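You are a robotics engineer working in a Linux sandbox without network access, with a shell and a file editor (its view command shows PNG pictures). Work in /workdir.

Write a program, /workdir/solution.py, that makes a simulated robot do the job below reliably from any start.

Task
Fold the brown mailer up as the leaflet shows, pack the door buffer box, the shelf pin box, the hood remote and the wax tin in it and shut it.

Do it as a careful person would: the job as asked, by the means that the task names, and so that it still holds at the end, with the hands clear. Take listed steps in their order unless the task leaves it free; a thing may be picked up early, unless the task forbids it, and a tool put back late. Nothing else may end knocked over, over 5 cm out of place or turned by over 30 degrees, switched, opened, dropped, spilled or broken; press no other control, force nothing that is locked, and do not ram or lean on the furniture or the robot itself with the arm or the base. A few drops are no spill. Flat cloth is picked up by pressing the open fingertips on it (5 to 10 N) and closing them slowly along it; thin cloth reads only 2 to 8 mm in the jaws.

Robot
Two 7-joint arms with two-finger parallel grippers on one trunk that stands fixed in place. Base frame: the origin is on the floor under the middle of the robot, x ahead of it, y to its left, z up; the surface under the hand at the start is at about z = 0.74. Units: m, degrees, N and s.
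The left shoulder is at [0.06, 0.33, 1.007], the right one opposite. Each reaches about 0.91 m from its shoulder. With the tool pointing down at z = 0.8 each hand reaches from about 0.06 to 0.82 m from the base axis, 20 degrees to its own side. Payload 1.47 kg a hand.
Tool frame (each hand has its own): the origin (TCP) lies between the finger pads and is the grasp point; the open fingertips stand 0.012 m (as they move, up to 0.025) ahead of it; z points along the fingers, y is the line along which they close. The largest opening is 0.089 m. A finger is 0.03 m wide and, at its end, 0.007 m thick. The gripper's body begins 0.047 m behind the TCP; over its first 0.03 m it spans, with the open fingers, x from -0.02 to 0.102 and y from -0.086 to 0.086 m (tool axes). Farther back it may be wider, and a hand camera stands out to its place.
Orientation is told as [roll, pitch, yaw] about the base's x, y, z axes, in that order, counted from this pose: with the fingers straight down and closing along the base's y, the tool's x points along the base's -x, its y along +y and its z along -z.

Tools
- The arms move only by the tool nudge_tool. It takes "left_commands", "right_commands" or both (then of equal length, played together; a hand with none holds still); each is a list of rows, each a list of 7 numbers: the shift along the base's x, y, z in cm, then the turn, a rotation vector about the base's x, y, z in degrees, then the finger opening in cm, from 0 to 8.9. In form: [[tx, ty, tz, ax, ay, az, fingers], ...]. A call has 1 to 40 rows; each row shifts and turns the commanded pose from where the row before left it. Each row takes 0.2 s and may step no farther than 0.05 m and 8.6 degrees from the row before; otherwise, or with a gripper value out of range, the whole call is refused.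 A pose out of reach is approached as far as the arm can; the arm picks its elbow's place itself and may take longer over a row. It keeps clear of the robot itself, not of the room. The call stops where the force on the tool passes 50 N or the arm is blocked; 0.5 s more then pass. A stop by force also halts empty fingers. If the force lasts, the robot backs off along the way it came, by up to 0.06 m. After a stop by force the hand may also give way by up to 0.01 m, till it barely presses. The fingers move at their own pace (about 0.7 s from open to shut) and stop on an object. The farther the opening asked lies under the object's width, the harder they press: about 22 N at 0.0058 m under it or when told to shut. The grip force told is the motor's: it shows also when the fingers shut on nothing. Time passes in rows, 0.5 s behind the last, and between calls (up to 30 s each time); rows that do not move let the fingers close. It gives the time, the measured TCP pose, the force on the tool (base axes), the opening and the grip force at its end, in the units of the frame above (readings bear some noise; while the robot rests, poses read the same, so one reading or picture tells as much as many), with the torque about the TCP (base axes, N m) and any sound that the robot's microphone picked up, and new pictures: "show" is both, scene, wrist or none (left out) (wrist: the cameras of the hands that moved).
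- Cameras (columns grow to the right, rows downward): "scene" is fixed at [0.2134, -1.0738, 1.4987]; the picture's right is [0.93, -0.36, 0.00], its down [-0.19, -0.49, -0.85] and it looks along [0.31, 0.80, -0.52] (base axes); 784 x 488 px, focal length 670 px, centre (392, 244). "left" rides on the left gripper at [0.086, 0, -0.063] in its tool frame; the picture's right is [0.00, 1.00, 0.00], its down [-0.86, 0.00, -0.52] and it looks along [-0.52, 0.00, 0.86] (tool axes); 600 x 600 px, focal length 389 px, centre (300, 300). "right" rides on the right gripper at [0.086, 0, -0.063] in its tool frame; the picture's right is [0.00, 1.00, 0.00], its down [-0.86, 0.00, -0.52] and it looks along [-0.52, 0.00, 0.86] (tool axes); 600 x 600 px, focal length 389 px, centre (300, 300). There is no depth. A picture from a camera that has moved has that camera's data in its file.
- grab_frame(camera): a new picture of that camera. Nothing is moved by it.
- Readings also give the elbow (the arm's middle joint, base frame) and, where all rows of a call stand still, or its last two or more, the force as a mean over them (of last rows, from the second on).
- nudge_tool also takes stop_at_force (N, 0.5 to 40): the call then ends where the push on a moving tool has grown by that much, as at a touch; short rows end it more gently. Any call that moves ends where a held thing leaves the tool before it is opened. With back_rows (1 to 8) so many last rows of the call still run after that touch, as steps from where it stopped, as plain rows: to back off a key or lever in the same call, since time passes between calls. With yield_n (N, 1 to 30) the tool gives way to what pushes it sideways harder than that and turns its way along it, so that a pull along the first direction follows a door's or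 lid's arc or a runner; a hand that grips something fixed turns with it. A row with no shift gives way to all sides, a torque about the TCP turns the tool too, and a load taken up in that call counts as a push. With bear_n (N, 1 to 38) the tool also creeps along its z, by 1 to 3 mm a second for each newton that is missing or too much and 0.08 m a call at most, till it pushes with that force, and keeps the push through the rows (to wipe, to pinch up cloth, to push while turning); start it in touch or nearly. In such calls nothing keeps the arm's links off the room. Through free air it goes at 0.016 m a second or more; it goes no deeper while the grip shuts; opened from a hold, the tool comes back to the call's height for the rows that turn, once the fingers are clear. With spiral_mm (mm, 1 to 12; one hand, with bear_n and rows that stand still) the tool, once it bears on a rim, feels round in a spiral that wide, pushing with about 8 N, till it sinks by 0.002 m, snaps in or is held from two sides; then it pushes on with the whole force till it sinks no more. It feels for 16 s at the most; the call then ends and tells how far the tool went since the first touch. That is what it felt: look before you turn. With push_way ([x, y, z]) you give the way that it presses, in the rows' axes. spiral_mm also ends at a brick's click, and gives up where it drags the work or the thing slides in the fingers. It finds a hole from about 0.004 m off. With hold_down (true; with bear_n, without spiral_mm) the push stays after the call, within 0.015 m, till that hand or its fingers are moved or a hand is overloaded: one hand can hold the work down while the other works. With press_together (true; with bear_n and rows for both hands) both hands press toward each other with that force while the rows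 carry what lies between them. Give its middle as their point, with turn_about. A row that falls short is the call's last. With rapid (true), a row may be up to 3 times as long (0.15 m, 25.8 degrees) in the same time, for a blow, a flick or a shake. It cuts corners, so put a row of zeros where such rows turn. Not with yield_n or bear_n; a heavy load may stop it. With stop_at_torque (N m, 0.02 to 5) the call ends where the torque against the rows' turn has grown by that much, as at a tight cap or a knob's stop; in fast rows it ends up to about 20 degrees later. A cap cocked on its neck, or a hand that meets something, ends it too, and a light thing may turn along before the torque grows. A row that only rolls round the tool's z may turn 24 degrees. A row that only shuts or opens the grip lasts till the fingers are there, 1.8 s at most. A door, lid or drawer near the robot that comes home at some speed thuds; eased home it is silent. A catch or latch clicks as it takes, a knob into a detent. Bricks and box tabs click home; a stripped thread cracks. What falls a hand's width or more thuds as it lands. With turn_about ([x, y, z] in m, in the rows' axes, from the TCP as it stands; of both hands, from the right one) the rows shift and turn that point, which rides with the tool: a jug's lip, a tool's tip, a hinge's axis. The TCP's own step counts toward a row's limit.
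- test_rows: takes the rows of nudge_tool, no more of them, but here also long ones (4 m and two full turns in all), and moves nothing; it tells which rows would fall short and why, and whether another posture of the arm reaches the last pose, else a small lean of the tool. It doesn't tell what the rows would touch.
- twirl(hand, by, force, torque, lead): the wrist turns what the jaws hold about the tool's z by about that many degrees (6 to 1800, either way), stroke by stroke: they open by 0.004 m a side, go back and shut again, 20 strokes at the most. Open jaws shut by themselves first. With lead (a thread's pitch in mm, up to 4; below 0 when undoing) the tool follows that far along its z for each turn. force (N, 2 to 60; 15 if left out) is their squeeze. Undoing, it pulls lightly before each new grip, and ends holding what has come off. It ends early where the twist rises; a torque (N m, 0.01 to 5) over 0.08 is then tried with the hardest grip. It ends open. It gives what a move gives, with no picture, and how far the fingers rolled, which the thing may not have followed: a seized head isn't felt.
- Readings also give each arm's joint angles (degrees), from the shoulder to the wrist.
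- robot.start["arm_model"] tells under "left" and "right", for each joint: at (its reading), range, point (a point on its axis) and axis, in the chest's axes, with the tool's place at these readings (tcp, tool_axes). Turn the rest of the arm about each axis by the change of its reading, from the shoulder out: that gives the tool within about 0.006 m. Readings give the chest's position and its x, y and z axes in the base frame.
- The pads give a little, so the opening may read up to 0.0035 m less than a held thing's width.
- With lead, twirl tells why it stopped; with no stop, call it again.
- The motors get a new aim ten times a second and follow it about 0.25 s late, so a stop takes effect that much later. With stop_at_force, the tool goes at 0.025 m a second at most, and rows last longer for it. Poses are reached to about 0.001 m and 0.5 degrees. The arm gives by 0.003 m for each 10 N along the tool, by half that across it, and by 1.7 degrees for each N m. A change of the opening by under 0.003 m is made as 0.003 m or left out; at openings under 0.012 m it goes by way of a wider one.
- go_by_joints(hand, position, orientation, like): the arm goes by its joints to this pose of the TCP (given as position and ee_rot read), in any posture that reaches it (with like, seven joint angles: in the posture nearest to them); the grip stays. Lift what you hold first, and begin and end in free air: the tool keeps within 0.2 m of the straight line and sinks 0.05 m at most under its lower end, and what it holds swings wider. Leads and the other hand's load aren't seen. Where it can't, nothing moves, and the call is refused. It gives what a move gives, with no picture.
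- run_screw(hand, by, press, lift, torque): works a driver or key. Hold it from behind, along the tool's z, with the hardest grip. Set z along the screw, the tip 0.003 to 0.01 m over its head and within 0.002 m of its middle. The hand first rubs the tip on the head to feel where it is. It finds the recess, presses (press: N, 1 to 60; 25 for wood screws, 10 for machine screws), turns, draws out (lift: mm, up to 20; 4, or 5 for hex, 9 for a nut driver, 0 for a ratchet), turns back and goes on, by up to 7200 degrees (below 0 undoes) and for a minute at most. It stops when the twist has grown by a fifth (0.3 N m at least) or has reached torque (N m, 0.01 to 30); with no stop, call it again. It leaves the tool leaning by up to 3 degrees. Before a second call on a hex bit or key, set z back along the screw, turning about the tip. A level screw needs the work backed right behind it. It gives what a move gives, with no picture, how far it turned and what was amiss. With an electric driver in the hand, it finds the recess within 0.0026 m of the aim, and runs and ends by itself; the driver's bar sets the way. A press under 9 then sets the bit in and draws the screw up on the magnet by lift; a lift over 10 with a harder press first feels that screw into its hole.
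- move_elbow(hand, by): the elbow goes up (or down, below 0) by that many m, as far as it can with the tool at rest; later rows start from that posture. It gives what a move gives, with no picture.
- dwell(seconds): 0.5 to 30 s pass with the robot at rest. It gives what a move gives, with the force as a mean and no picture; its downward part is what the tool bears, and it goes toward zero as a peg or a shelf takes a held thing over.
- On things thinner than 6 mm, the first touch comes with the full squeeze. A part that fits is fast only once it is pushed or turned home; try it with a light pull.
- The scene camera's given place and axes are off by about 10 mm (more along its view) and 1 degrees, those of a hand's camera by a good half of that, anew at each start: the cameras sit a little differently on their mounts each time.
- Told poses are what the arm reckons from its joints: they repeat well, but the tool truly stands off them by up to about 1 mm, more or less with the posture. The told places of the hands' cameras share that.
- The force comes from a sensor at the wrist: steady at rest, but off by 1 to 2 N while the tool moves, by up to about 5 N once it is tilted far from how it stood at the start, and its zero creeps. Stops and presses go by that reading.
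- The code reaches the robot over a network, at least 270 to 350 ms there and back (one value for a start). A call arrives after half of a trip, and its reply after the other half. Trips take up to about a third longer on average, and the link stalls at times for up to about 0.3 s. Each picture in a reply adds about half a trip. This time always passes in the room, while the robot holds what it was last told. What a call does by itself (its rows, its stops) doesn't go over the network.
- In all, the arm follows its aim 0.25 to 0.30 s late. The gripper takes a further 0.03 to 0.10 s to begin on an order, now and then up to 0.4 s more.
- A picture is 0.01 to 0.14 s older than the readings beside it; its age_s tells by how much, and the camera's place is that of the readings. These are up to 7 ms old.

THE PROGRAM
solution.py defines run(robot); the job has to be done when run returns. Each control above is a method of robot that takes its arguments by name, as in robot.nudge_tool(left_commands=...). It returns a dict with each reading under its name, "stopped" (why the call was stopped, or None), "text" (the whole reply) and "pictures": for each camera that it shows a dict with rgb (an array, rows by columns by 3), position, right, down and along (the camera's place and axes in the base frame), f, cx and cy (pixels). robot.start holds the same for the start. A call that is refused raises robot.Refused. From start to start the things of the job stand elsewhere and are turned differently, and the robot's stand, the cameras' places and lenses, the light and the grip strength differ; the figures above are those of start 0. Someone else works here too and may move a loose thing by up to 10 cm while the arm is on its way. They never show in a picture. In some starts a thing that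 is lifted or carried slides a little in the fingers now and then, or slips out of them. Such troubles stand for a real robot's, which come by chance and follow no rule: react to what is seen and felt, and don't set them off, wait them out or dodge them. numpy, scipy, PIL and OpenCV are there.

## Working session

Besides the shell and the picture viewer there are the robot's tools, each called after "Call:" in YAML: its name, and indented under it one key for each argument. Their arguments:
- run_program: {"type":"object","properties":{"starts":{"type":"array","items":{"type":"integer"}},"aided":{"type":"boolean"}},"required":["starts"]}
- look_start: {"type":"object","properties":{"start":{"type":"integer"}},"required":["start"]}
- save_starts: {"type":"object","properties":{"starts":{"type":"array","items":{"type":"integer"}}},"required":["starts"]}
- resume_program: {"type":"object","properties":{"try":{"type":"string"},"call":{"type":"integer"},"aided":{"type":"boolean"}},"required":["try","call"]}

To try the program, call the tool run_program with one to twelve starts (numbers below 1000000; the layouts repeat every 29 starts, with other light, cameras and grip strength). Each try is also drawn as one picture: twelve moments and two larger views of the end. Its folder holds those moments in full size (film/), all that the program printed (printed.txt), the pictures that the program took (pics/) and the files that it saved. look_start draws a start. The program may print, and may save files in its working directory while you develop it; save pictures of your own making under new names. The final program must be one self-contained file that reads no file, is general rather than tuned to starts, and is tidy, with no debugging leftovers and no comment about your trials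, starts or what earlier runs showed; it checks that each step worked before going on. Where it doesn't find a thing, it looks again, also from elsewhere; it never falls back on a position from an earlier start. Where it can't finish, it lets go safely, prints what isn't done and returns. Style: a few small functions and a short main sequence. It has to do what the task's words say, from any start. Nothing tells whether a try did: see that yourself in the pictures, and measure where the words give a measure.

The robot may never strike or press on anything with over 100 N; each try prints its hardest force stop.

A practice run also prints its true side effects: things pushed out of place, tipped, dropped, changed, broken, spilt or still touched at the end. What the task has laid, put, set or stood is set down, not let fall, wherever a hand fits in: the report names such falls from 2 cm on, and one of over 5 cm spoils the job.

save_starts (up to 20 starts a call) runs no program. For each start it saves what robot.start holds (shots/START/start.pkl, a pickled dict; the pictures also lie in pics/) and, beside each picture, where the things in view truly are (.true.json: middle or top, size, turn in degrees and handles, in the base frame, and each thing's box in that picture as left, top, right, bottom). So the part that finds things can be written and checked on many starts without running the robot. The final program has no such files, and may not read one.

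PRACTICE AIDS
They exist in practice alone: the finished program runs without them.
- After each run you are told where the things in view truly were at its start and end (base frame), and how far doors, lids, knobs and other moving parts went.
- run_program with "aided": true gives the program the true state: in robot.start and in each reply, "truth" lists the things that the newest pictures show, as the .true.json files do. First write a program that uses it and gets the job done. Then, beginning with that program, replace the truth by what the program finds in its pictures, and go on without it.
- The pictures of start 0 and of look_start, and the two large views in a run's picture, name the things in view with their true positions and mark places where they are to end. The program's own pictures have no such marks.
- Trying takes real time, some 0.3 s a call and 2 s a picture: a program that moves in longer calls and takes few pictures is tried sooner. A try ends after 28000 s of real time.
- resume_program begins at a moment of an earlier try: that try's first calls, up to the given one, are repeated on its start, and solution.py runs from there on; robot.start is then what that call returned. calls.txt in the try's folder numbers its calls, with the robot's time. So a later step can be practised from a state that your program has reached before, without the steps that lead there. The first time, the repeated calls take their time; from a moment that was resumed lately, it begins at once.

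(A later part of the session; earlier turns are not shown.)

Call:
run_program:
  starts: [580,581,582,583,585,586,587,588,589,590,591,592]
  aided: true

```text
start 580: the program ran to its end; ended at 729 s after 283 calls; force stops 1, the hardest at 50 N; side effects: none; picture: runs/073_start580/film.png
truly, at the start (base frame, m): brown mailer middle [0.529, -0.102, 0.741], turned -99.0 degrees; door buffer box middle [0.627, -0.422, 0.748], turned -73.0 degrees; brown mailer inside top [0.533, -0.103, 0.743], turned -99.0 degrees; shelf pin box middle [0.659, 0.282, 0.749], turned 52.0 degrees; hood remote middle [0.654, -0.322, 0.748], turned 106.0 degrees; wax tin middle [0.744, 0.078, 0.749], turned 146.0 degrees; brown mailer right front ear middle [0.421, -0.207, 0.741], turned to -0.0 degrees (shut 90.0, open 0.0); brown mailer right outer wall middle [0.507, -0.231, 0.741], turned to -0.0 degrees (shut 90.0, open 0.0); brown mailer right wall top middle [0.502, -0.265, 0.741], turned to 0.0 degrees (shut 90.0, open 0.0); brown mailer right inner wall middle [0.496, -0.299, 0.741], turned to 0.0 degrees (shut 90.0, open 0.0); brown mailer front wall middle [0.44, -0.088, 0.741], turned to 0.0 degrees (shut 90.0, open 0.0); brown mailer right back ear middle [0.597, -0.237, 0.741], turned to 0.0 degrees (shut 90.0, open 0.0); brown mailer back wall middle [0.618, -0.117, 0.741], turned to -0.0 degrees (shut 90.0, open 0.0); brown mailer left front ear middle [0.461, 0.032, 0.741], turned to -0.0 degrees (shut 90.0, open 0.0); brown mailer left outer wall middle [0.55, 0.026, 0.741], turned to -0.0 degrees (shut 90.0, open 0.0); brown mailer right lid wing middle [0.688, -0.241, 0.741], turned to 0.0 degrees (shut 90.0, open 0.0)
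truly, at the end (base frame, m): brown mailer middle [0.466, -0.097, 0.741], turned -85.0 degrees; door buffer box middle [0.627, -0.422, 0.748], turned -73.0 degrees; brown mailer inside top [0.47, -0.097, 0.743], turned -85.0 degrees; shelf pin box middle [0.659, 0.282, 0.749], turned 52.0 degrees; hood remote middle [0.654, -0.322, 0.748], turned 106.0 degrees; wax tin middle [0.678, 0.133, 0.749], turned 147.0 degrees; brown mailer right inner wall middle [0.479, -0.235, 0.825], turned to 23.6 degrees (shut 90.0, open 0.0); brown mailer left lid wing middle [0.569, 0.023, 0.85], turned to -0.1 degrees (shut 90.0, open 0.0); brown mailer right wall top middle [0.479, -0.238, 0.791], turned to 26.5 degrees (shut 90.0, open 0.0); brown mailer right lid wing middle [0.589, -0.196, 0.85], turned to 1.3 degrees (shut 90.0, open 0.0); brown mailer left inner wall middle [0.448, 0.101, 0.742], turned to 0.1 degrees (shut 90.0, open 0.0); brown mailer left back ear middle [0.515, 0.024, 0.776], turned to 36.6 degrees (shut 90.0, open 0.0); brown mailer right outer wall middle [0.477, -0.216, 0.765], turned to 47.6 degrees (shut 90.0, open 0.0); brown mailer right front ear middle [0.43, -0.201, 0.779], turned to 79.2 degrees (shut 90.0, open 0.0); brown mailer left wall top middle [0.451, 0.067, 0.742], turned to 0.0 degrees (shut 90.0, open 0.0); brown mailer right back ear middle [0.526, -0.193, 0.78], turned to 76.6 degrees (shut 90.0, open 0.0)
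truly, parts that move: brown mailer right front ear turns from 90 (shut) to 0 (open) degrees: -0 at the start, -0.2 to 137 on the way, 79.2 at the end; brown mailer right outer wall turns from 90 (shut) to 0 (open) degrees: -0 at the start, -0 to 90.9 on the way, 47.6 at the end; brown mailer right wall top turns from 90 (shut) to 0 (open) degrees: 0 at the start, -0.1 to 54.4 on the way, 26.5 at the end; brown mailer right inner wall turns from 90 (shut) to 0 (open) degrees: 0 at the start, 0 to 47.7 on the way, 23.6 at the end; brown mailer front wall turns from 90 (shut) to 0 (open) degrees: 0 at the start, 0 to 134.1 on the way, 90.5 at the end; brown mailer right back ear turns from 90 (shut) to 0 (open) degrees: 0 at the start, -1.1 to 131.3 on the way, 76.6 at the end; brown mailer back wall turns from 90 (shut) to 0 (open) degrees: -0 at the start, -0 to 72.3 on the way, 61.3 at the end; brown mailer left front ear turns from 90 (shut) to 0 (open) degrees: -0 at the start, -0.2 to 138.4 on the way, 80.7 at the end
FAILED

start 581: the program ran to its end; ended at 1120 s after 416 calls; force stops 0; side effects: none; picture: runs/073_start581/film.png
truly, at the start (base frame, m): brown mailer middle [0.539, -0.02, 0.741], turned -69.0 degrees; door buffer box middle [0.476, -0.307, 0.748], turned -161.0 degrees; brown mailer inside top [0.543, -0.019, 0.743], turned -69.0 degrees; shelf pin box middle [0.802, 0.246, 0.749], turned -167.0 degrees; hood remote middle [0.716, -0.285, 0.748], turned -38.0 degrees; wax tin middle [0.691, 0.316, 0.749], turned -127.0 degrees; brown mailer left back ear middle [0.578, 0.125, 0.741], turned to 0.0 degrees (shut 90.0, open 0.0); brown mailer right inner wall middle [0.612, -0.206, 0.741], turned to 0.0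 degrees (shut 90.0, open 0.0); brown mailer left lid wing middle [0.667, 0.148, 0.741], turned to 0.0 degrees (shut 90.0, open 0.0); brown mailer right wall top middle [0.599, -0.174, 0.741], turned to 0.0 degrees (shut 90.0, open 0.0); brown mailer left inner wall middle [0.467, 0.165, 0.741], turned to 0.0 degrees (shut 90.0, open 0.0); brown mailer left wall top middle [0.479, 0.133, 0.741], turned to 0.0 degrees (shut 90.0, open 0.0); brown mailer left outer wall middle [0.492, 0.101, 0.741], turned to -0.0 degrees (shut 90.0, open 0.0); brown mailer right front ear middle [0.5, -0.166, 0.741], turned to -0.0 degrees (shut 90.0, open 0.0); brown mailer right outer wall middle [0.587, -0.141, 0.741], turned to -0.0 degrees (shut 90.0, open 0.0); brown mailer back wall middle [0.624, 0.013, 0.741], turned to -0.0 degrees (shut 90.0, open 0.0)
truly, at the end (base frame, m): brown mailer right wall top middle [0.497, -0.119, 0.804], turned to 93.1 degrees (shut 90.0, open 0.0); brown mailer right outer wall middle [0.497, -0.122, 0.773], turned to 89.6 degrees (shut 90.0, open 0.0); brown mailer right lid wing middle [0.497, -0.111, 0.779], turned to 89.0 degrees (shut 90.0, open 0.0); brown mailer right inner wall middle [0.497, -0.115, 0.773], turned to 86.2 degrees (shut 90.0, open 0.0); brown mailer lid middle [0.495, -0.024, 0.802], turned to 91.1 degrees (shut 90.0, open 0.0); brown mailer left wall top middle [0.492, 0.072, 0.804], turned to 93.2 degrees (shut 90.0, open 0.0); brown mailer front wall middle [0.435, -0.025, 0.773], turned to 89.2 degrees (shut 90.0, open 0.0); brown mailer tuck flap middle [0.438, -0.025, 0.772], turned to 88.5 degrees (shut 90.0, open 0.0); brown mailer back wall middle [0.553, -0.022, 0.773], turned to 91.2 degrees (shut 90.0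, open 0.0); brown mailer left outer wall middle [0.492, 0.075, 0.773], turned to 89.6 degrees (shut 90.0, open 0.0); brown mailer left lid wing middle [0.493, 0.064, 0.779], turned to 89.0 degrees (shut 90.0, open 0.0); brown mailer left inner wall middle [0.492, 0.068, 0.773], turned to 86.1 degrees (shut 90.0, open 0.0)
truly, parts that move: brown mailer left back ear turns from 90 (shut) to 0 (open) degrees: 0 at the start, -2.5 to 133.3 on the way, 89.5 at the end; brown mailer right inner wall turns from 90 (shut) to 0 (open) degrees: 0 at the start, 0 to 109.4 on the way, 86.2 at the end; brown mailer left lid wing turns from 90 (shut) to 0 (open) degrees: 0 at the start, 0 to 166.3 on the way, 89 at the end; brown mailer right wall top turns from 90 (shut) to 0 (open) degrees: 0 at the start, -0.7 to 94 on the way, 93.1 at the end; brown mailer left inner wall turns from 90 (shut) to 0 (open) degrees: 0 at the start, 0 to 108.3 on the way, 86.1 at the end; brown mailer left wall top turns from 90 (shut) to 0 (open) degrees: 0 at the start, -0.6 to 98.8 on the way, 93.2 at the end; brown mailer left outer wall turns from 90 (shut) to 0 (open) degrees: -0 at the start, -0.1 to 90.4 on the way, 89.6 at the end; brown mailer right front ear turns from 90 (shut) to 0 (open) degrees: -0 at the start, -1.3 to 136.4 on the way, 89.5 at the end
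DONE

start 582: the program ran to its end; ended at 1081 s after 387 calls; force stops 0; side effects: none; picture: runs/073_start582/film.png
truly, at the start (base frame, m): brown mailer middle [0.597, -0.004, 0.741], turned -122.0 degrees; door buffer box middle [0.566, -0.354, 0.748], turned -64.0 degrees; brown mailer inside top [0.601, -0.006, 0.743], turned -122.0 degrees; shelf pin box middle [0.645, 0.301, 0.749], turned -39.0 degrees; hood remote middle [0.758, -0.341, 0.748], turned 136.0 degrees; wax tin middle [0.475, 0.198, 0.749], turned 122.0 degrees; brown mailer right inner wall middle [0.491, -0.172, 0.741], turned to 0.0 degrees (shut 90.0, open 0.0); brown mailer right wall top middle [0.509, -0.143, 0.741], turned to 0.0 degrees (shut 90.0, open 0.0); brown mailer right outer wall middle [0.528, -0.113, 0.741], turned to -0.0 degrees (shut 90.0, open 0.0); brown mailer right front ear middle [0.457, -0.058, 0.741], turned to -0.0 degrees (shut 90.0, open 0.0); brown mailer right back ear middle [0.608, -0.154, 0.741], turned to 0.0 degrees (shut 90.0, open 0.0); brown mailer front wall middle [0.521, 0.045, 0.741], turned to 0.0 degrees (shut 90.0, open 0.0); brown mailer left front ear middle [0.587, 0.147, 0.741], turned to -0.0 degrees (shut 90.0, open 0.0); brown mailer right lid wing middle [0.69, -0.193, 0.741], turned to 0.0 degrees (shut 90.0, open 0.0); brown mailer back wall middle [0.674, -0.052, 0.741], turned to -0.0 degrees (shut 90.0, open 0.0)
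truly, at the end (base frame, m): brown mailer middle [0.511, -0.047, 0.741], turned -96.0 degrees; door buffer box middle [0.606, -0.407, 0.748], turned -64.0 degrees; brown mailer inside top [0.515, -0.048, 0.743], turned -96.0 degrees; shelf pin box middle [0.645, 0.301, 0.749], turned -39.0 degrees; hood remote middle [0.705, -0.363, 0.748], turned 138.0 degrees; wax tin middle [0.477, 0.369, 0.749], turned 122.0 degrees; brown mailer right lid wing middle [0.605, -0.169, 0.853], turned to 1.2 degrees (shut 90.0, open 0.0); brown mailer right inner wall middle [0.492, -0.214, 0.789], turned to 58.6 degrees (shut 90.0, open 0.0); brown mailer left lid wing middle [0.63, 0.051, 0.852], turned to -0.6 degrees (shut 90.0, open 0.0); brown mailer right wall top middle [0.493, -0.21, 0.757], turned to 15.1 degrees (shut 90.0, open 0.0); brown mailer left inner wall middle [0.532, 0.151, 0.742], turned to 0.1 degrees (shut 90.0, open 0.0); brown mailer right back ear middle [0.548, -0.155, 0.779], turned to 71.6 degrees (shut 90.0, open 0.0); brown mailer left front ear middle [0.476, 0.057, 0.779], turned to 77.5 degrees (shut 90.0, open 0.0); brown mailer left wall top middle [0.528, 0.116, 0.742], turned to -0.1 degrees (shut 90.0, open 0.0); brown mailer left back ear middle [0.569, 0.047, 0.78], turned to 78.4 degrees (shut 90.0, open 0.0); brown mailer right outer wall middle [0.497, -0.176, 0.748], turned to 12.4 degrees (shut 90.0, open 0.0)
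truly, parts that move: brown mailer right inner wall turns from 90 (shut) to 0 (open) degrees: 0 at the start, 0 to 119.7 on the way, 58.6 at the end; brown mailer right wall top turns from 90 (shut) to 0 (open) degrees: 0 at the start, -0.7 to 62.7 on the way, 15.1 at the end; brown mailer right outer wall turns from 90 (shut) to 0 (open) degrees: -0 at the start, -0.1 to 93.2 on the way, 12.4 at the end; brown mailer right front ear turns from 90 (shut) to 0 (open) degrees: -0 at the start, -1.6 to 136.9 on the way, 74.9 at the end; brown mailer right back ear turns from 90 (shut) to 0 (open) degrees: 0 at the start, -1.1 to 134.2 on the way, 71.6 at the end; brown mailer front wall turns from 90 (shut) to 0 (open) degrees: 0 at the start, 0 to 135.5 on the way, 81.4 at the end; brown mailer left front ear turns from 90 (shut) to 0 (open) degrees: -0 at the start, -1.6 to 133.6 on the way, 77.5 at the end; brown mailer right lid wing turns from 90 (shut) to 0 (open) degrees: 0 at the start, -1.3 to 11.4 on the way, 1.2 at the end
FAILED

start 583: the program ran to its end; ended at 870 s after 336 calls; force stops 0; side effects: none; picture: runs/073_start583/film.png
truly, at the start (base frame, m): brown mailer middle [0.521, -0.109, 0.741], turned -108.0 degrees; door buffer box middle [0.571, -0.511, 0.748], turned 66.0 degrees; brown mailer inside top [0.525, -0.11, 0.743], turned -108.0 degrees; shelf pin box middle [0.473, 0.131, 0.749], turned -160.0 degrees; hood remote middle [0.781, -0.344, 0.748], turned 83.0 degrees; wax tin middle [0.571, 0.227, 0.749], turned 65.0 degrees; brown mailer left front ear middle [0.473, 0.034, 0.741], turned to -0.0 degrees (shut 90.0, open 0.0); brown mailer front wall middle [0.435, -0.081, 0.741], turned to 0.0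 degrees (shut 90.0, open 0.0); brown mailer right front ear middle [0.399, -0.197, 0.741], turned to -0.0 degrees (shut 90.0, open 0.0); brown mailer right inner wall middle [0.46, -0.298, 0.741], turned to 0.0 degrees (shut 90.0, open 0.0); brown mailer right wall top middle [0.471, -0.266, 0.741], turned to 0.0 degrees (shut 90.0, open 0.0); brown mailer right outer wall middle [0.481, -0.232, 0.741], turned to -0.0 degrees (shut 90.0, open 0.0); brown mailer left outer wall middle [0.561, 0.015, 0.741], turned to -0.0 degrees (shut 90.0, open 0.0); brown mailer left wall top middle [0.571, 0.048, 0.741], turned to 0.0 degrees (shut 90.0, open 0.0); brown mailer left inner wall middle [0.582, 0.081, 0.741], turned to 0.0 degrees (shut 90.0, open 0.0); brown mailer right back ear middle [0.569, -0.251, 0.741], turned to 0.0 degrees (shut 90.0, open 0.0)
truly, at the end (base frame, m): brown mailer middle [0.491, -0.063, 0.741], turned -91.0 degrees; door buffer box middle [0.571, -0.511, 0.748], turned 66.0 degrees; brown mailer inside top [0.495, -0.063, 0.743], turned -91.0 degrees; shelf pin box middle [0.455, 0.318, 0.749], turned -160.0 degrees; hood remote middle [0.707, -0.36, 0.748], turned 82.0 degrees; wax tin middle [0.571, 0.227, 0.749], turned 65.0 degrees; brown mailer right lid wing middle [0.553, -0.174, 0.863], turned to 1.3 degrees (shut 90.0, open 0.0); brown mailer left lid wing middle [0.556, 0.047, 0.863], turned to -0.1 degrees (shut 90.0, open 0.0); brown mailer left inner wall middle [0.494, 0.128, 0.767], turned to 35.0 degrees (shut 90.0, open 0.0); brown mailer right wall top middle [0.49, -0.158, 0.804], turned to 94.0 degrees (shut 90.0, open 0.0); brown mailer left wall top middle [0.493, 0.102, 0.746], turned to 3.4 degrees (shut 90.0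, open 0.0); brown mailer tuck flap middle [0.557, -0.064, 0.947], turned to 0.0 degrees (shut 90.0, open 0.0); brown mailer left back ear middle [0.529, 0.041, 0.773], turned to 68.2 degrees (shut 90.0, open 0.0); brown mailer right outer wall middle [0.49, -0.161, 0.773], turned to 89.6 degrees (shut 90.0, open 0.0); brown mailer right back ear middle [0.524, -0.158, 0.773], turned to 89.5 degrees (shut 90.0, open 0.0); brown mailer left front ear middle [0.459, 0.038, 0.772], turned to 76.6 degrees (shut 90.0, open 0.0)
truly, parts that move: brown mailer left front ear turns from 90 (shut) to 0 (open) degrees: -0 at the start, -1 to 136.4 on the way, 76.6 at the end; brown mailer front wall turns from 90 (shut) to 0 (open) degrees: 0 at the start, 0 to 134.6 on the way, 89.9 at the end; brown mailer right front ear turns from 90 (shut) to 0 (open) degrees: -0 at the start, -1 to 136.8 on the way, 89.5 at the end; brown mailer right inner wall turns from 90 (shut) to 0 (open) degrees: 0 at the start, 0 to 108.9 on the way, 85.4 at the end; brown mailer right wall top turns from 90 (shut) to 0 (open) degrees: 0 at the start, -0.7 to 95.8 on the way, 94 at the end; brown mailer right outer wall turns from 90 (shut) to 0 (open) degrees: -0 at the start, -0.1 to 90.7 on the way, 89.6 at the end; brown mailer left outer wall turns from 90 (shut) to 0 (open) degrees: -0 at the start, -0.2 to 3.6 on the way, 3.3 at the end; brown mailer left wall top turns from 90 (shut) to 0 (open) degrees: 0 at the start, -0.6 to 14.9 on the way, 3.4 at the end
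FAILED

start 585: the program ran to its end; ended at 1104 s after 400 calls; force stops 0; side effects: none; picture: runs/073_start585/film.png
truly, at the start (base frame, m): brown mailer middle [0.545, -0.095, 0.741], turned -70.0 degrees; door buffer box middle [0.531, -0.394, 0.748], turned 154.0 degrees; brown mailer inside top [0.549, -0.093, 0.743], turned -70.0 degrees; shelf pin box middle [0.601, 0.21, 0.749], turned -32.0 degrees; hood remote middle [0.683, -0.39, 0.748], turned -73.0 degrees; wax tin middle [0.602, 0.342, 0.749], turned -28.0 degrees; brown mailer right inner wall middle [0.614, -0.282, 0.741], turned to 0.0 degrees (shut 90.0, open 0.0); brown mailer right wall top middle [0.602, -0.25, 0.741], turned to 0.0 degrees (shut 90.0, open 0.0); brown mailer right outer wall middle [0.59, -0.217, 0.741], turned to -0.0 degrees (shut 90.0, open 0.0); brown mailer right front ear middle [0.503, -0.239, 0.741], turned to -0.0 degrees (shut 90.0, open 0.0); brown mailer right back ear middle [0.671, -0.178, 0.741], turned to 0.0 degrees (shut 90.0, open 0.0); brown mailer left inner wall middle [0.477, 0.092, 0.741], turned to 0.0 degrees (shut 90.0, open 0.0); brown mailer left wall top middle [0.489, 0.06, 0.741], turned to 0.0 degrees (shut 90.0, open 0.0); brown mailer left outer wall middle [0.501, 0.027, 0.741], turned to -0.0 degrees (shut 90.0, open 0.0); brown mailer front wall middle [0.461, -0.126, 0.741], turned to 0.0 degrees (shut 90.0, open 0.0); brown mailer left front ear middle [0.42, -0.012, 0.741], turned to -0.0 degrees (shut 90.0, open 0.0)
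truly, at the end (base frame, m): brown mailer right wall top middle [0.493, -0.157, 0.804], turned to 91.1 degrees (shut 90.0, open 0.0); brown mailer right outer wall middle [0.494, -0.161, 0.773], turned to 89.6 degrees (shut 90.0, open 0.0); brown mailer right lid wing middle [0.493, -0.15, 0.781], turned to 89.0 degrees (shut 90.0, open 0.0); brown mailer right inner wall middle [0.493, -0.154, 0.773], turned to 88.3 degrees (shut 90.0, open 0.0); brown mailer lid middle [0.491, -0.062, 0.805], turned to 88.5 degrees (shut 90.0, open 0.0); brown mailer left wall top middle [0.489, 0.033, 0.805], turned to 85.4 degrees (shut 90.0, open 0.0); brown mailer tuck flap middle [0.435, -0.064, 0.777], turned to 91.1 degrees (shut 90.0, open 0.0); brown mailer front wall middle [0.432, -0.064, 0.773], turned to 89.2 degrees (shut 90.0, open 0.0); brown mailer back wall middle [0.549, -0.061, 0.773], turned to 91.1 degrees (shut 90.0, open 0.0); brown mailer left lid wing middle [0.489, 0.025, 0.781], turned to 90.4 degrees (shut 90.0, open 0.0); brown mailer left outer wall middle [0.489, 0.036, 0.773], turned to 89.6 degrees (shut 90.0, open 0.0); brown mailer left inner wall middle [0.489, 0.029, 0.774], turned to 93.9 degrees (shut 90.0, open 0.0)
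truly, parts that move: brown mailer right inner wall turns from 90 (shut) to 0 (open) degrees: 0 at the start, 0 to 109.4 on the way, 88.3 at the end; brown mailer right wall top turns from 90 (shut) to 0 (open) degrees: 0 at the start, -0.7 to 92.2 on the way, 91.1 at the end; brown mailer right outer wall turns from 90 (shut) to 0 (open) degrees: -0 at the start, -0 to 90.6 on the way, 89.6 at the end; brown mailer right front ear turns from 90 (shut) to 0 (open) degrees: -0 at the start, -0.2 to 134.3 on the way, 89.5 at the end; brown mailer right back ear turns from 90 (shut) to 0 (open) degrees: 0 at the start, -1.1 to 133.2 on the way, 89.5 at the end; brown mailer left inner wall turns from 90 (shut) to 0 (open) degrees: 0 at the start, 0 to 108.6 on the way, 93.9 at the end; brown mailer left wall top turns from 90 (shut) to 0 (open) degrees: 0 at the start, -0.7 to 98.2 on the way, 85.4 at the end; brown mailer left outer wall turns from 90 (shut) to 0 (open) degrees: -0 at the start, -0.1 to 90.4 on the way, 89.6 at the end
DONE

start 586: the program ran to its end; ended at 1188 s after 447 calls; force stops 0; side effects: none; picture: runs/073_start586/film.png
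truly, at the start (base frame, m): brown mailer middle [0.532, -0.042, 0.741], turned -75.0 degrees; door buffer box middle [0.696, -0.26, 0.748], turned -138.0 degrees; brown mailer inside top [0.536, -0.041, 0.743], turned -75.0 degrees; shelf pin box middle [0.773, 0.246, 0.749], turned 151.0 degrees; hood remote middle [0.556, -0.349, 0.748], turned -87.0 degrees; wax tin middle [0.585, 0.206, 0.749], turned 22.0 degrees; brown mailer left wall top middle [0.489, 0.117, 0.741], turned to 0.0 degrees (shut 90.0, open 0.0); brown mailer left inner wall middle [0.481, 0.15, 0.741], turned to 0.0 degrees (shut 90.0, open 0.0); brown mailer left outer wall middle [0.498, 0.083, 0.741], turned to -0.0 degrees (shut 90.0, open 0.0); brown mailer left front ear middle [0.415, 0.052, 0.741], turned to -0.0 degrees (shut 90.0, open 0.0); brown mailer left back ear middle [0.587, 0.098, 0.741], turned to 0.0 degrees (shut 90.0, open 0.0); brown mailer right front ear middle [0.477, -0.182, 0.741], turned to -0.0 degrees (shut 90.0, open 0.0); brown mailer front wall middle [0.445, -0.066, 0.741], turned to 0.0 degrees (shut 90.0, open 0.0); brown mailer right outer wall middle [0.565, -0.168, 0.741], turned to -0.0 degrees (shut 90.0, open 0.0); brown mailer right wall top middle [0.574, -0.202, 0.741], turned to 0.0 degrees (shut 90.0, open 0.0); brown mailer back wall middle [0.62, -0.019, 0.741], turned to -0.0 degrees (shut 90.0, open 0.0)
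truly, at the end (base frame, m): brown mailer right wall top middle [0.493, -0.142, 0.804], turned to 93.8 degrees (shut 90.0, open 0.0); brown mailer right outer wall middle [0.493, -0.145, 0.773], turned to 89.6 degrees (shut 90.0, open 0.0); brown mailer right lid wing middle [0.493, -0.134, 0.781], turned to 89.0 degrees (shut 90.0, open 0.0); brown mailer right inner wall middle [0.493, -0.138, 0.773], turned to 85.6 degrees (shut 90.0, open 0.0); brown mailer lid middle [0.494, -0.046, 0.804], turned to 89.1 degrees (shut 90.0, open 0.0); brown mailer left wall top middle [0.494, 0.049, 0.805], turned to 87.4 degrees (shut 90.0, open 0.0); brown mailer tuck flap middle [0.437, -0.046, 0.776], turned to 90.5 degrees (shut 90.0, open 0.0); brown mailer front wall middle [0.434, -0.046, 0.773], turned to 89.2 degrees (shut 90.0, open 0.0); brown mailer back wall middle [0.552, -0.047, 0.773], turned to 91.2 degrees (shut 90.0, open 0.0); brown mailer left lid wing middle [0.493, 0.041, 0.781], turned to 89.5 degrees (shut 90.0, open 0.0); brown mailer left outer wall middle [0.494, 0.052, 0.773], turned to 89.6 degrees (shut 90.0, open 0.0); brown mailer left inner wall middle [0.494, 0.045, 0.774], turned to 91.9 degrees (shut 90.0, open 0.0)
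truly, parts that move: brown mailer left wall top turns from 90 (shut) to 0 (open) degrees: 0 at the start, -0.8 to 98.1 on the way, 87.4 at the end; brown mailer left inner wall turns from 90 (shut) to 0 (open) degrees: 0 at the start, 0 to 108.4 on the way, 91.9 at the end; brown mailer left outer wall turns from 90 (shut) to 0 (open) degrees: -0 at the start, -0 to 90.4 on the way, 89.6 at the end; brown mailer left front ear turns from 90 (shut) to 0 (open) degrees: -0 at the start, -1.3 to 137.3 on the way, 89.5 at the end; brown mailer left back ear turns from 90 (shut) to 0 (open) degrees: 0 at the start, -2.6 to 134.6 on the way, 89.5 at the end; brown mailer right front ear turns from 90 (shut) to 0 (open) degrees: -0 at the start, -1.3 to 137.5 on the way, 89.5 at the end; brown mailer front wall turns from 90 (shut) to 0 (open) degrees: 0 at the start, 0 to 135.3 on the way, 89.2 at the end; brown mailer right outer wall turns from 90 (shut) to 0 (open) degrees: -0 at the start, -0 to 90.4 on the way, 89.6 at the end
DONE

start 587: the program ran to its end; ended at 1087 s after 405 calls; force stops 0; side effects: none; picture: runs/073_start587/film.png
truly, at the start (base frame, m): brown mailer middle [0.573, -0.035, 0.741], turned -84.0 degrees; door buffer box middle [0.721, -0.308, 0.748], turned 104.0 degrees; brown mailer inside top [0.577, -0.035, 0.743], turned -84.0 degrees; shelf pin box middle [0.549, 0.44, 0.749], turned -102.0 degrees; hood remote middle [0.485, -0.267, 0.748], turned 22.0 degrees; wax tin middle [0.578, 0.306, 0.749], turned 178.0 degrees; brown mailer left front ear middle [0.472, 0.077, 0.741], turned to -0.0 degrees (shut 90.0, open 0.0); brown mailer left inner wall middle [0.553, 0.163, 0.741], turned to 0.0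 degrees (shut 90.0, open 0.0); brown mailer left wall top middle [0.557, 0.129, 0.741], turned to 0.0 degrees (shut 90.0, open 0.0); brown mailer left outer wall middle [0.56, 0.094, 0.741], turned to -0.0 degrees (shut 90.0, open 0.0); brown mailer right front ear middle [0.496, -0.164, 0.741], turned to -0.0 degrees (shut 90.0, open 0.0); brown mailer front wall middle [0.483, -0.044, 0.741], turned to 0.0 degrees (shut 90.0, open 0.0); brown mailer left back ear middle [0.65, 0.094, 0.741], turned to 0.0 degrees (shut 90.0, open 0.0); brown mailer right outer wall middle [0.585, -0.164, 0.741], turned to -0.0 degrees (shut 90.0, open 0.0); brown mailer right wall top middle [0.589, -0.199, 0.741], turned to 0.0 degrees (shut 90.0, open 0.0); brown mailer right inner wall middle [0.592, -0.233, 0.741], turned to 0.0 degrees (shut 90.0, open 0.0)
truly, at the end (base frame, m): brown mailer right wall top middle [0.496, -0.123, 0.804], turned to 92.9 degrees (shut 90.0, open 0.0); brown mailer right outer wall middle [0.496, -0.127, 0.773], turned to 89.6 degrees (shut 90.0, open 0.0); brown mailer right lid wing middle [0.496, -0.116, 0.78], turned to 89.0 degrees (shut 90.0, open 0.0); brown mailer right inner wall middle [0.496, -0.12, 0.773], turned to 86.4 degrees (shut 90.0, open 0.0); brown mailer lid middle [0.495, -0.028, 0.803], turned to 90.1 degrees (shut 90.0, open 0.0); brown mailer left wall top middle [0.494, 0.067, 0.805], turned to 89.5 degrees (shut 90.0, open 0.0); brown mailer tuck flap middle [0.438, -0.029, 0.774], turned to 89.5 degrees (shut 90.0, open 0.0); brown mailer front wall middle [0.435, -0.029, 0.773], turned to 89.2 degrees (shut 90.0, open 0.0); brown mailer back wall middle [0.553, -0.028, 0.773], turned to 91.1 degrees (shut 90.0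, open 0.0); brown mailer left lid wing middle [0.494, 0.059, 0.78], turned to 89.0 degrees (shut 90.0, open 0.0); brown mailer left outer wall middle [0.494, 0.07, 0.773], turned to 89.6 degrees (shut 90.0, open 0.0); brown mailer left inner wall middle [0.494, 0.063, 0.774], turned to 89.8 degrees (shut 90.0, open 0.0)
truly, parts that move: brown mailer left front ear turns from 90 (shut) to 0 (open) degrees: -0 at the start, -1.8 to 135.9 on the way, 89.5 at the end; brown mailer left inner wall turns from 90 (shut) to 0 (open) degrees: 0 at the start, 0 to 109 on the way, 89.8 at the end; brown mailer left wall top turns from 90 (shut) to 0 (open) degrees: 0 at the start, -0.5 to 98.2 on the way, 89.5 at the end; brown mailer left outer wall turns from 90 (shut) to 0 (open) degrees: -0 at the start, -0.2 to 90.4 on the way, 89.6 at the end; brown mailer right front ear turns from 90 (shut) to 0 (open) degrees: -0 at the start, -1.8 to 135.5 on the way, 89.5 at the end; brown mailer front wall turns from 90 (shut) to 0 (open) degrees: 0 at the start, 0 to 135.6 on the way, 89.2 at the end; brown mailer left back ear turns from 90 (shut) to 0 (open) degrees: 0 at the start, -2.5 to 134.9 on the way, 89.5 at the end; brown mailer right outer wall turns from 90 (shut) to 0 (open) degrees: -0 at the start, -0 to 91.5 on the way, 89.6 at the end
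DONE

start 588: the program ran to its end; ended at 895 s after 345 calls; force stops 1, the hardest at 50 N; side effects: none; picture: runs/073_start588/film.png
truly, at the start (base frame, m): brown mailer middle [0.51, 0.035, 0.741], turned -99.0 degrees; door buffer box middle [0.775, -0.165, 0.748], turned 95.0 degrees; brown mailer inside top [0.514, 0.034, 0.743], turned -99.0 degrees; shelf pin box middle [0.487, 0.358, 0.749], turned -75.0 degrees; hood remote middle [0.636, -0.237, 0.748], turned 44.0 degrees; wax tin middle [0.701, 0.195, 0.749], turned -161.0 degrees; brown mailer right inner wall middle [0.479, -0.162, 0.741], turned to 0.0 degrees (shut 90.0, open 0.0); brown mailer right wall top middle [0.485, -0.128, 0.741], turned to 0.0 degrees (shut 90.0, open 0.0); brown mailer right outer wall middle [0.49, -0.093, 0.741], turned to -0.0 degrees (shut 90.0, open 0.0); brown mailer right front ear middle [0.403, -0.071, 0.741], turned to -0.0 degrees (shut 90.0, open 0.0); brown mailer left front ear middle [0.441, 0.169, 0.741], turned to -0.0 degrees (shut 90.0, open 0.0); brown mailer right back ear middle [0.58, -0.098, 0.741], turned to 0.0 degrees (shut 90.0, open 0.0); brown mailer left wall top middle [0.536, 0.198, 0.741], turned to 0.0 degrees (shut 90.0, open 0.0); brown mailer left outer wall middle [0.53, 0.163, 0.741], turned to -0.0 degrees (shut 90.0, open 0.0); brown mailer left inner wall middle [0.541, 0.232, 0.741], turned to 0.0 degrees (shut 90.0, open 0.0); brown mailer front wall middle [0.421, 0.049, 0.741], turned to 0.0 degrees (shut 90.0, open 0.0)
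truly, at the end (base frame, m): brown mailer middle [0.534, 0.026, 0.741], turned -102.0 degrees; door buffer box middle [0.576, -0.306, 0.748], turned 94.0 degrees; brown mailer inside top [0.537, 0.025, 0.743], turned -102.0 degrees; shelf pin box middle [0.486, 0.418, 0.749], turned -76.0 degrees; hood remote middle [0.636, -0.237, 0.748], turned 44.0 degrees; wax tin middle [0.705, 0.27, 0.749], turned -164.0 degrees; brown mailer right lid wing middle [0.615, -0.104, 0.853], turned to 1.3 degrees (shut 90.0, open 0.0); brown mailer right wall top middle [0.505, -0.109, 0.794], turned to 44.5 degrees (shut 90.0, open 0.0); brown mailer right inner wall middle [0.511, -0.081, 0.809], turned to 62.5 degrees (shut 90.0, open 0.0); brown mailer left lid wing middle [0.661, 0.112, 0.853], turned to -0.5 degrees (shut 90.0, open 0.0); brown mailer left inner wall middle [0.574, 0.221, 0.742], turned to 0.1 degrees (shut 90.0, open 0.0); brown mailer left front ear middle [0.509, 0.132, 0.779], turned to 81.1 degrees (shut 90.0, open 0.0); brown mailer right back ear middle [0.56, -0.082, 0.779], turned to 77.8 degrees (shut 90.0, open 0.0); brown mailer left wall top middle [0.567, 0.188, 0.742], turned to -0.1 degrees (shut 90.0, open 0.0); brown mailer right outer wall middle [0.509, -0.09, 0.766], turned to 50.3 degrees (shut 90.0, open 0.0); brown mailer tuck flap middle [0.67, -0.002, 0.931], turned to -0.0 degrees (shut 90.0, open 0.0)
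truly, parts that move: brown mailer right inner wall turns from 90 (shut) to 0 (open) degrees: 0 at the start, 0 to 110.4 on the way, 62.5 at the end; brown mailer right wall top turns from 90 (shut) to 0 (open) degrees: 0 at the start, -0.8 to 79.4 on the way, 44.5 at the end; brown mailer right outer wall turns from 90 (shut) to 0 (open) degrees: -0 at the start, -0 to 91.7 on the way, 50.3 at the end; brown mailer right front ear turns from 90 (shut) to 0 (open) degrees: -0 at the start, -0.8 to 136.6 on the way, 79.5 at the end; brown mailer left front ear turns from 90 (shut) to 0 (open) degrees: -0 at the start, -0.8 to 139.7 on the way, 81.1 at the end; brown mailer right back ear turns from 90 (shut) to 0 (open) degrees: 0 at the start, -1 to 133.8 on the way, 77.8 at the end; brown mailer left wall top turns from 90 (shut) to 0 (open) degrees: 0 at the start, -0.1 to 0 on the way, -0.1 at the end; brown mailer left outer wall turns from 90 (shut) to 0 (open) degrees: -0 at the start, -0.1 to 0.1 on the way, 0.1 at the end
FAILED

start 589: the program ran to its end; ended at 1134 s after 431 calls; force stops 0; side effects: none; picture: runs/073_start589/film.png
truly, at the start (base frame, m): brown mailer middle [0.575, 0.005, 0.741], turned -93.0 degrees; door buffer box middle [0.558, -0.285, 0.748], turned -85.0 degrees; brown mailer inside top [0.579, 0.005, 0.743], turned -93.0 degrees; shelf pin box middle [0.52, 0.307, 0.749], turned -121.0 degrees; hood remote middle [0.719, -0.296, 0.748], turned -163.0 degrees; wax tin middle [0.716, 0.243, 0.749], turned 23.0 degrees; brown mailer right front ear middle [0.479, -0.111, 0.741], turned to -0.0 degrees (shut 90.0, open 0.0); brown mailer right inner wall middle [0.564, -0.194, 0.741], turned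 to 0.0 degrees (shut 90.0, open 0.0); brown mailer right wall top middle [0.566, -0.16, 0.741], turned to 0.0 degrees (shut 90.0, open 0.0); brown mailer left front ear middle [0.493, 0.131, 0.741], turned to -0.0 degrees (shut 90.0, open 0.0); brown mailer right outer wall middle [0.568, -0.125, 0.741], turned to -0.0 degrees (shut 90.0, open 0.0); brown mailer left inner wall middle [0.587, 0.204, 0.741], turned to 0.0 degrees (shut 90.0, open 0.0); brown mailer left wall top middle [0.585, 0.169, 0.741], turned to 0.0 degrees (shut 90.0, open 0.0); brown mailer left outer wall middle [0.583, 0.135, 0.741], turned to -0.0 degrees (shut 90.0, open 0.0); brown mailer front wall middle [0.485, 0.01, 0.741], turned to 0.0 degrees (shut 90.0, open 0.0); brown mailer right back ear middle [0.657, -0.121, 0.741], turned to 0.0 degrees (shut 90.0, open 0.0)
truly, at the end (base frame, m): brown mailer middle [0.531, 0.002, 0.741], turned -92.0 degrees; brown mailer right wall top middle [0.527, -0.093, 0.804], turned to 94.3 degrees (shut 90.0, open 0.0); brown mailer right outer wall middle [0.527, -0.097, 0.773], turned to 89.6 degrees (shut 90.0, open 0.0); brown mailer right lid wing middle [0.528, -0.086, 0.78], turned to 88.1 degrees (shut 90.0, open 0.0); brown mailer right inner wall middle [0.528, -0.09, 0.773], turned to 85.9 degrees (shut 90.0, open 0.0); brown mailer lid middle [0.531, 0.002, 0.803], turned to 90.3 degrees (shut 90.0, open 0.0); brown mailer left wall top middle [0.534, 0.097, 0.804], turned to 91.2 degrees (shut 90.0, open 0.0); brown mailer tuck flap middle [0.474, 0.004, 0.774], turned to 89.4 degrees (shut 90.0, open 0.0); brown mailer front wall middle [0.471, 0.004, 0.773], turned to 89.4 degrees (shut 90.0, open 0.0); brown mailer back wall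 middle [0.589, 0.0, 0.773], turned to 90.9 degrees (shut 90.0, open 0.0); brown mailer left lid wing middle [0.534, 0.089, 0.78], turned to 89.0 degrees (shut 90.0, open 0.0); brown mailer left outer wall middle [0.534, 0.1, 0.773], turned to 89.6 degrees (shut 90.0, open 0.0); brown mailer left inner wall middle [0.534, 0.093, 0.773], turned to 88.1 degrees (shut 90.0, open 0.0)
truly, parts that move: brown mailer right front ear turns from 90 (shut) to 0 (open) degrees: -0 at the start, -0.7 to 138.2 on the way, 89.5 at the end; brown mailer right inner wall turns from 90 (shut) to 0 (open) degrees: 0 at the start, 0 to 110 on the way, 85.9 at the end; brown mailer right wall top turns from 90 (shut) to 0 (open) degrees: 0 at the start, -0.9 to 94.6 on the way, 94.3 at the end; brown mailer left front ear turns from 90 (shut) to 0 (open) degrees: -0 at the start, -0.7 to 138.6 on the way, 89.5 at the end; brown mailer right outer wall turns from 90 (shut) to 0 (open) degrees: -0 at the start, -0 to 92.1 on the way, 89.6 at the end; brown mailer left inner wall turns from 90 (shut) to 0 (open) degrees: 0 at the start, 0 to 109.1 on the way, 88.1 at the end; brown mailer left wall top turns from 90 (shut) to 0 (open) degrees: 0 at the start, -0.8 to 98.6 on the way, 91.2 at the end; brown mailer left outer wall turns from 90 (shut) to 0 (open) degrees: -0 at the start, -0 to 90.4 on the way, 89.6 at the end
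DONE

start 590: the program ran to its end; ended at 1178 s after 425 calls; force stops 0; side effects: none; picture: runs/073_start590/film.png
truly, at the start (base frame, m): brown mailer middle [0.609, -0.167, 0.741], turned -96.0 degrees; door buffer box middle [0.773, -0.427, 0.748], turned 162.0 degrees; brown mailer inside top [0.613, -0.167, 0.743], turned -96.0 degrees; shelf pin box middle [0.7, 0.092, 0.749], turned 55.0 degrees; hood remote middle [0.563, -0.466, 0.748], turned 114.0 degrees; wax tin middle [0.597, 0.163, 0.749], turned -174.0 degrees; brown mailer right front ear middle [0.508, -0.278, 0.741], turned to -0.0 degrees (shut 90.0, open 0.0); brown mailer right inner wall middle [0.589, -0.365, 0.741], turned to 0.0 degrees (shut 90.0, open 0.0); brown mailer right wall top middle [0.592, -0.331, 0.741], turned to 0.0 degrees (shut 90.0, open 0.0); brown mailer right outer wall middle [0.596, -0.296, 0.741], turned to -0.0 degrees (shut 90.0, open 0.0); brown mailer right back ear middle [0.685, -0.296, 0.741], turned to 0.0 degrees (shut 90.0, open 0.0); brown mailer front wall middle [0.519, -0.157, 0.741], turned to 0.0 degrees (shut 90.0, open 0.0); brown mailer back wall middle [0.699, -0.176, 0.741], turned to -0.0 degrees (shut 90.0, open 0.0); brown mailer left front ear middle [0.533, -0.037, 0.741], turned to -0.0 degrees (shut 90.0, open 0.0); brown mailer right lid wing middle [0.777, -0.295, 0.741], turned to 0.0 degrees (shut 90.0, open 0.0); brown mailer left inner wall middle [0.629, 0.032, 0.741], turned to 0.0 degrees (shut 90.0, open 0.0)
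truly, at the end (base frame, m): brown mailer right wall top middle [0.55, -0.196, 0.804], turned to 92.9 degrees (shut 90.0, open 0.0); brown mailer right outer wall middle [0.55, -0.199, 0.773], turned to 89.6 degrees (shut 90.0, open 0.0); brown mailer right lid wing middle [0.55, -0.188, 0.779], turned to 89.0 degrees (shut 90.0, open 0.0); brown mailer right inner wall middle [0.55, -0.192, 0.773], turned to 86.4 degrees (shut 90.0, open 0.0); brown mailer lid middle [0.55, -0.1, 0.802], turned to 91.4 degrees (shut 90.0, open 0.0); brown mailer left wall top middle [0.549, -0.005, 0.805], turned to 87.6 degrees (shut 90.0, open 0.0); brown mailer front wall middle [0.49, -0.101, 0.773], turned to 89.4 degrees (shut 90.0, open 0.0); brown mailer tuck flap middle [0.493, -0.101, 0.772], turned to 88.2 degrees (shut 90.0, open 0.0); brown mailer back wall middle [0.608, -0.1, 0.773], turned to 90.9 degrees (shut 90.0, open 0.0); brown mailer left outer wall middle [0.549, -0.002, 0.773], turned to 89.6 degrees (shut 90.0, open 0.0); brown mailer left lid wing middle [0.55, -0.014, 0.779], turned to 90.2 degrees (shut 90.0, open 0.0); brown mailer left inner wall middle [0.549, -0.009, 0.774], turned to 91.7 degrees (shut 90.0, open 0.0)
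truly, parts that move: brown mailer right front ear turns from 90 (shut) to 0 (open) degrees: -0 at the start, -0.6 to 137.6 on the way, 89.5 at the end; brown mailer right inner wall turns from 90 (shut) to 0 (open) degrees: 0 at the start, 0 to 109.7 on the way, 86.4 at the end; brown mailer right wall top turns from 90 (shut) to 0 (open) degrees: 0 at the start, -0.7 to 94.1 on the way, 92.9 at the end; brown mailer right outer wall turns from 90 (shut) to 0 (open) degrees: -0 at the start, -0.1 to 90.5 on the way, 89.6 at the end; brown mailer right back ear turns from 90 (shut) to 0 (open) degrees: 0 at the start, -1.1 to 131.3 on the way, 89.5 at the end; brown mailer front wall turns from 90 (shut) to 0 (open) degrees: 0 at the start, 0 to 134.4 on the way, 89.4 at the end; brown mailer back wall turns from 90 (shut) to 0 (open) degrees: -0 at the start, -0 to 90.9 on the way, 90.9 at the end; brown mailer left front ear turns from 90 (shut) to 0 (open) degrees: -0 at the start, -0.6 to 138.9 on the way, 89.5 at the end
DONE

start 591: the program ran to its end; ended at 891 s after 321 calls; force stops 1, the hardest at 50 N; side effects: none; picture: runs/073_start591/film.png
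truly, at the start (base frame, m): brown mailer middle [0.558, -0.044, 0.741], turned -106.0 degrees; door buffer box middle [0.725, -0.304, 0.748], turned 145.0 degrees; brown mailer inside top [0.562, -0.045, 0.743], turned -106.0 degrees; shelf pin box middle [0.835, 0.205, 0.749], turned -15.0 degrees; hood remote middle [0.597, -0.361, 0.748], turned -70.0 degrees; wax tin middle [0.473, 0.245, 0.749], turned -75.0 degrees; brown mailer left front ear middle [0.506, 0.097, 0.741], turned to -0.0 degrees (shut 90.0, open 0.0); brown mailer front wall middle [0.471, -0.019, 0.741], turned to 0.0 degrees (shut 90.0, open 0.0); brown mailer left outer wall middle [0.594, 0.081, 0.741], turned to -0.0 degrees (shut 90.0, open 0.0); brown mailer left wall top middle [0.604, 0.115, 0.741], turned to 0.0 degrees (shut 90.0, open 0.0); brown mailer left inner wall middle [0.613, 0.148, 0.741], turned to 0.0 degrees (shut 90.0, open 0.0); brown mailer right inner wall middle [0.504, -0.235, 0.741], turned to 0.0 degrees (shut 90.0, open 0.0); brown mailer right front ear middle [0.439, -0.136, 0.741], turned to -0.0 degrees (shut 90.0, open 0.0); brown mailer right wall top middle [0.513, -0.202, 0.741], turned to 0.0 degrees (shut 90.0, open 0.0); brown mailer right outer wall middle [0.523, -0.169, 0.741], turned to -0.0 degrees (shut 90.0, open 0.0); brown mailer left back ear middle [0.677, 0.048, 0.741], turned to 0.0 degrees (shut 90.0, open 0.0)
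truly, at the end (base frame, m): brown mailer middle [0.493, -0.057, 0.741], turned -88.0 degrees; door buffer box middle [0.725, -0.304, 0.748], turned 145.0 degrees; brown mailer inside top [0.497, -0.056, 0.743], turned -88.0 degrees; shelf pin box middle [0.699, 0.217, 0.749], turned -14.0 degrees; hood remote middle [0.597, -0.361, 0.748], turned -70.0 degrees; wax tin middle [0.474, 0.331, 0.749], turned -76.0 degrees; brown mailer left lid wing middle [0.598, 0.057, 0.852], turned to -0.3 degrees (shut 90.0, open 0.0); brown mailer right lid wing middle [0.603, -0.164, 0.853], turned to 1.3 degrees (shut 90.0, open 0.0); brown mailer right wall top middle [0.497, -0.195, 0.793], turned to 36.9 degrees (shut 90.0, open 0.0); brown mailer right inner wall middle [0.496, -0.168, 0.81], turned to 66.8 degrees (shut 90.0, open 0.0); brown mailer left inner wall middle [0.488, 0.142, 0.743], turned to 0.0 degrees (shut 90.0, open 0.0); brown mailer left back ear middle [0.538, 0.045, 0.78], turned to 78.9 degrees (shut 90.0, open 0.0); brown mailer right outer wall middle [0.496, -0.175, 0.766], turned to 50.2 degrees (shut 90.0, open 0.0); brown mailer left wall top middle [0.489, 0.108, 0.742], turned to -0.0 degrees (shut 90.0, open 0.0); brown mailer right back ear middle [0.544, -0.156, 0.779], turned to 77.2 degrees (shut 90.0, open 0.0); brown mailer right front ear middle [0.45, -0.158, 0.779], turned to 78.0 degrees (shut 90.0, open 0.0)
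truly, parts that move: brown mailer left front ear turns from 90 (shut) to 0 (open) degrees: -0 at the start, -1.4 to 136.6 on the way, 71 at the end; brown mailer front wall turns from 90 (shut) to 0 (open) degrees: 0 at the start, 0 to 134.8 on the way, 69.4 at the end; brown mailer left outer wall turns from 90 (shut) to 0 (open) degrees: -0 at the start, -0 to 0.8 on the way, 0.7 at the end; brown mailer left wall top turns from 90 (shut) to 0 (open) degrees: 0 at the start, -0.1 to 0.1 on the way, -0 at the end; brown mailer left inner wall turns from 90 (shut) to 0 (open) degrees: 0 at the start, 0 to 0.1 on the way, 0 at the end; brown mailer right inner wall turns from 90 (shut) to 0 (open) degrees: 0 at the start, 0 to 117.2 on the way, 66.8 at the end; brown mailer right front ear turns from 90 (shut) to 0 (open) degrees: -0 at the start, -1.4 to 134.3 on the way, 78 at the end; brown mailer right wall top turns from 90 (shut) to 0 (open) degrees: 0 at the start, -0.3 to 69.6 on the way, 36.9 at the end
FAILED

start 592: the program ran to its end; ended at 966 s after 370 calls; force stops 0; side effects: wb remote on the floor; wb remote was dropped, not set down; picture: runs/073_start592/film.png
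truly, at the start (base frame, m): brown mailer middle [0.524, 0.02, 0.741], turned -84.0 degrees; door buffer box middle [0.565, -0.295, 0.748], turned 115.0 degrees; brown mailer inside top [0.528, 0.02, 0.743], turned -84.0 degrees; shelf pin box middle [0.659, 0.27, 0.749], turned 62.0 degrees; hood remote middle [0.778, -0.258, 0.748], turned 92.0 degrees; wax tin middle [0.596, 0.382, 0.749], turned -95.0 degrees; brown mailer right front ear middle [0.448, -0.11, 0.741], turned to -0.0 degrees (shut 90.0, open 0.0); brown mailer right wall top middle [0.541, -0.144, 0.741], turned to 0.0 degrees (shut 90.0, open 0.0); brown mailer left front ear middle [0.423, 0.131, 0.741], turned to -0.0 degrees (shut 90.0, open 0.0); brown mailer right outer wall middle [0.538, -0.109, 0.741], turned to -0.0 degrees (shut 90.0, open 0.0); brown mailer right inner wall middle [0.545, -0.178, 0.741], turned to 0.0 degrees (shut 90.0, open 0.0); brown mailer left outer wall middle [0.511, 0.149, 0.741], turned to -0.0 degrees (shut 90.0, open 0.0); brown mailer left wall top middle [0.507, 0.184, 0.741], turned to 0.0 degrees (shut 90.0, open 0.0); brown mailer left inner wall middle [0.504, 0.218, 0.741], turned to 0.0 degrees (shut 90.0, open 0.0); brown mailer front wall middle [0.434, 0.011, 0.741], turned to 0.0 degrees (shut 90.0, open 0.0); brown mailer left back ear middle [0.6, 0.15, 0.741], turned to 0.0 degrees (shut 90.0, open 0.0)
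truly, at the end (base frame, m): brown mailer middle [0.511, -0.096, 0.741], turned -90.0 degrees; shelf pin box middle [0.659, 0.27, 0.749], turned 62.0 degrees; wax tin middle [0.596, 0.382, 0.749], turned -95.0 degrees; brown mailer right inner wall middle [0.51, -0.23, 0.816], turned to 47.5 degrees (shut 90.0, open 0.0); brown mailer right wall top middle [0.51, -0.243, 0.785], turned to 30.8 degrees (shut 90.0, open 0.0); brown mailer right lid wing middle [0.62, -0.206, 0.852], turned to 1.3 degrees (shut 90.0, open 0.0); brown mailer right front ear middle [0.465, -0.195, 0.779], turned to 79.2 degrees (shut 90.0, open 0.0); brown mailer right outer wall middle [0.51, -0.218, 0.762], turned to 39.9 degrees (shut 90.0, open 0.0); brown mailer right back ear middle [0.56, -0.197, 0.78], turned to 76.6 degrees (shut 90.0, open 0.0); brown mailer tuck flap middle [0.654, -0.096, 0.929], turned to -0.0 degrees (shut 90.0, open 0.0); brown mailer lid middle [0.62, -0.096, 0.851], turned to 2.0 degrees (shut 90.0, open 0.0); brown mailer front wall middle [0.441, -0.095, 0.771], turned to 69.0 degrees (shut 90.0, open 0.0); brown mailer back wall middle [0.584, -0.096, 0.77], turned to 64.4 degrees (shut 90.0, open 0.0); brown mailer left inner wall middle [0.512, 0.104, 0.742], turned to 0.0 degrees (shut 90.0, open 0.0); brown mailer left lid wing middle [0.621, 0.014, 0.852], turned to 0.0 degrees (shut 90.0, open 0.0)
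truly, parts that move: brown mailer right front ear turns from 90 (shut) to 0 (open) degrees: -0 at the start, -1.4 to 136.5 on the way, 79.2 at the end; brown mailer right wall top turns from 90 (shut) to 0 (open) degrees: 0 at the start, -0.1 to 73.5 on the way, 30.8 at the end; brown mailer left front ear turns from 90 (shut) to 0 (open) degrees: -0 at the start, -1.4 to 135.1 on the way, 74.3 at the end; brown mailer right outer wall turns from 90 (shut) to 0 (open) degrees: -0 at the start, -0 to 90.4 on the way, 39.9 at the end; brown mailer right inner wall turns from 90 (shut) to 0 (open) degrees: 0 at the start, 0 to 110.5 on the way, 47.5 at the end; brown mailer left outer wall turns from 90 (shut) to 0 (open) degrees: -0 at the start, -0.1 to 0.8 on the way, 0.1 at the end; brown mailer left wall top turns from 90 (shut) to 0 (open) degrees: 0 at the start, -0.1 to 0 on the way, -0 at the end; brown mailer left inner wall turns from 90 (shut) to 0 (open) degrees: 0 at the start, 0 to 0.1 on the way, 0 at the end
FAILED
```

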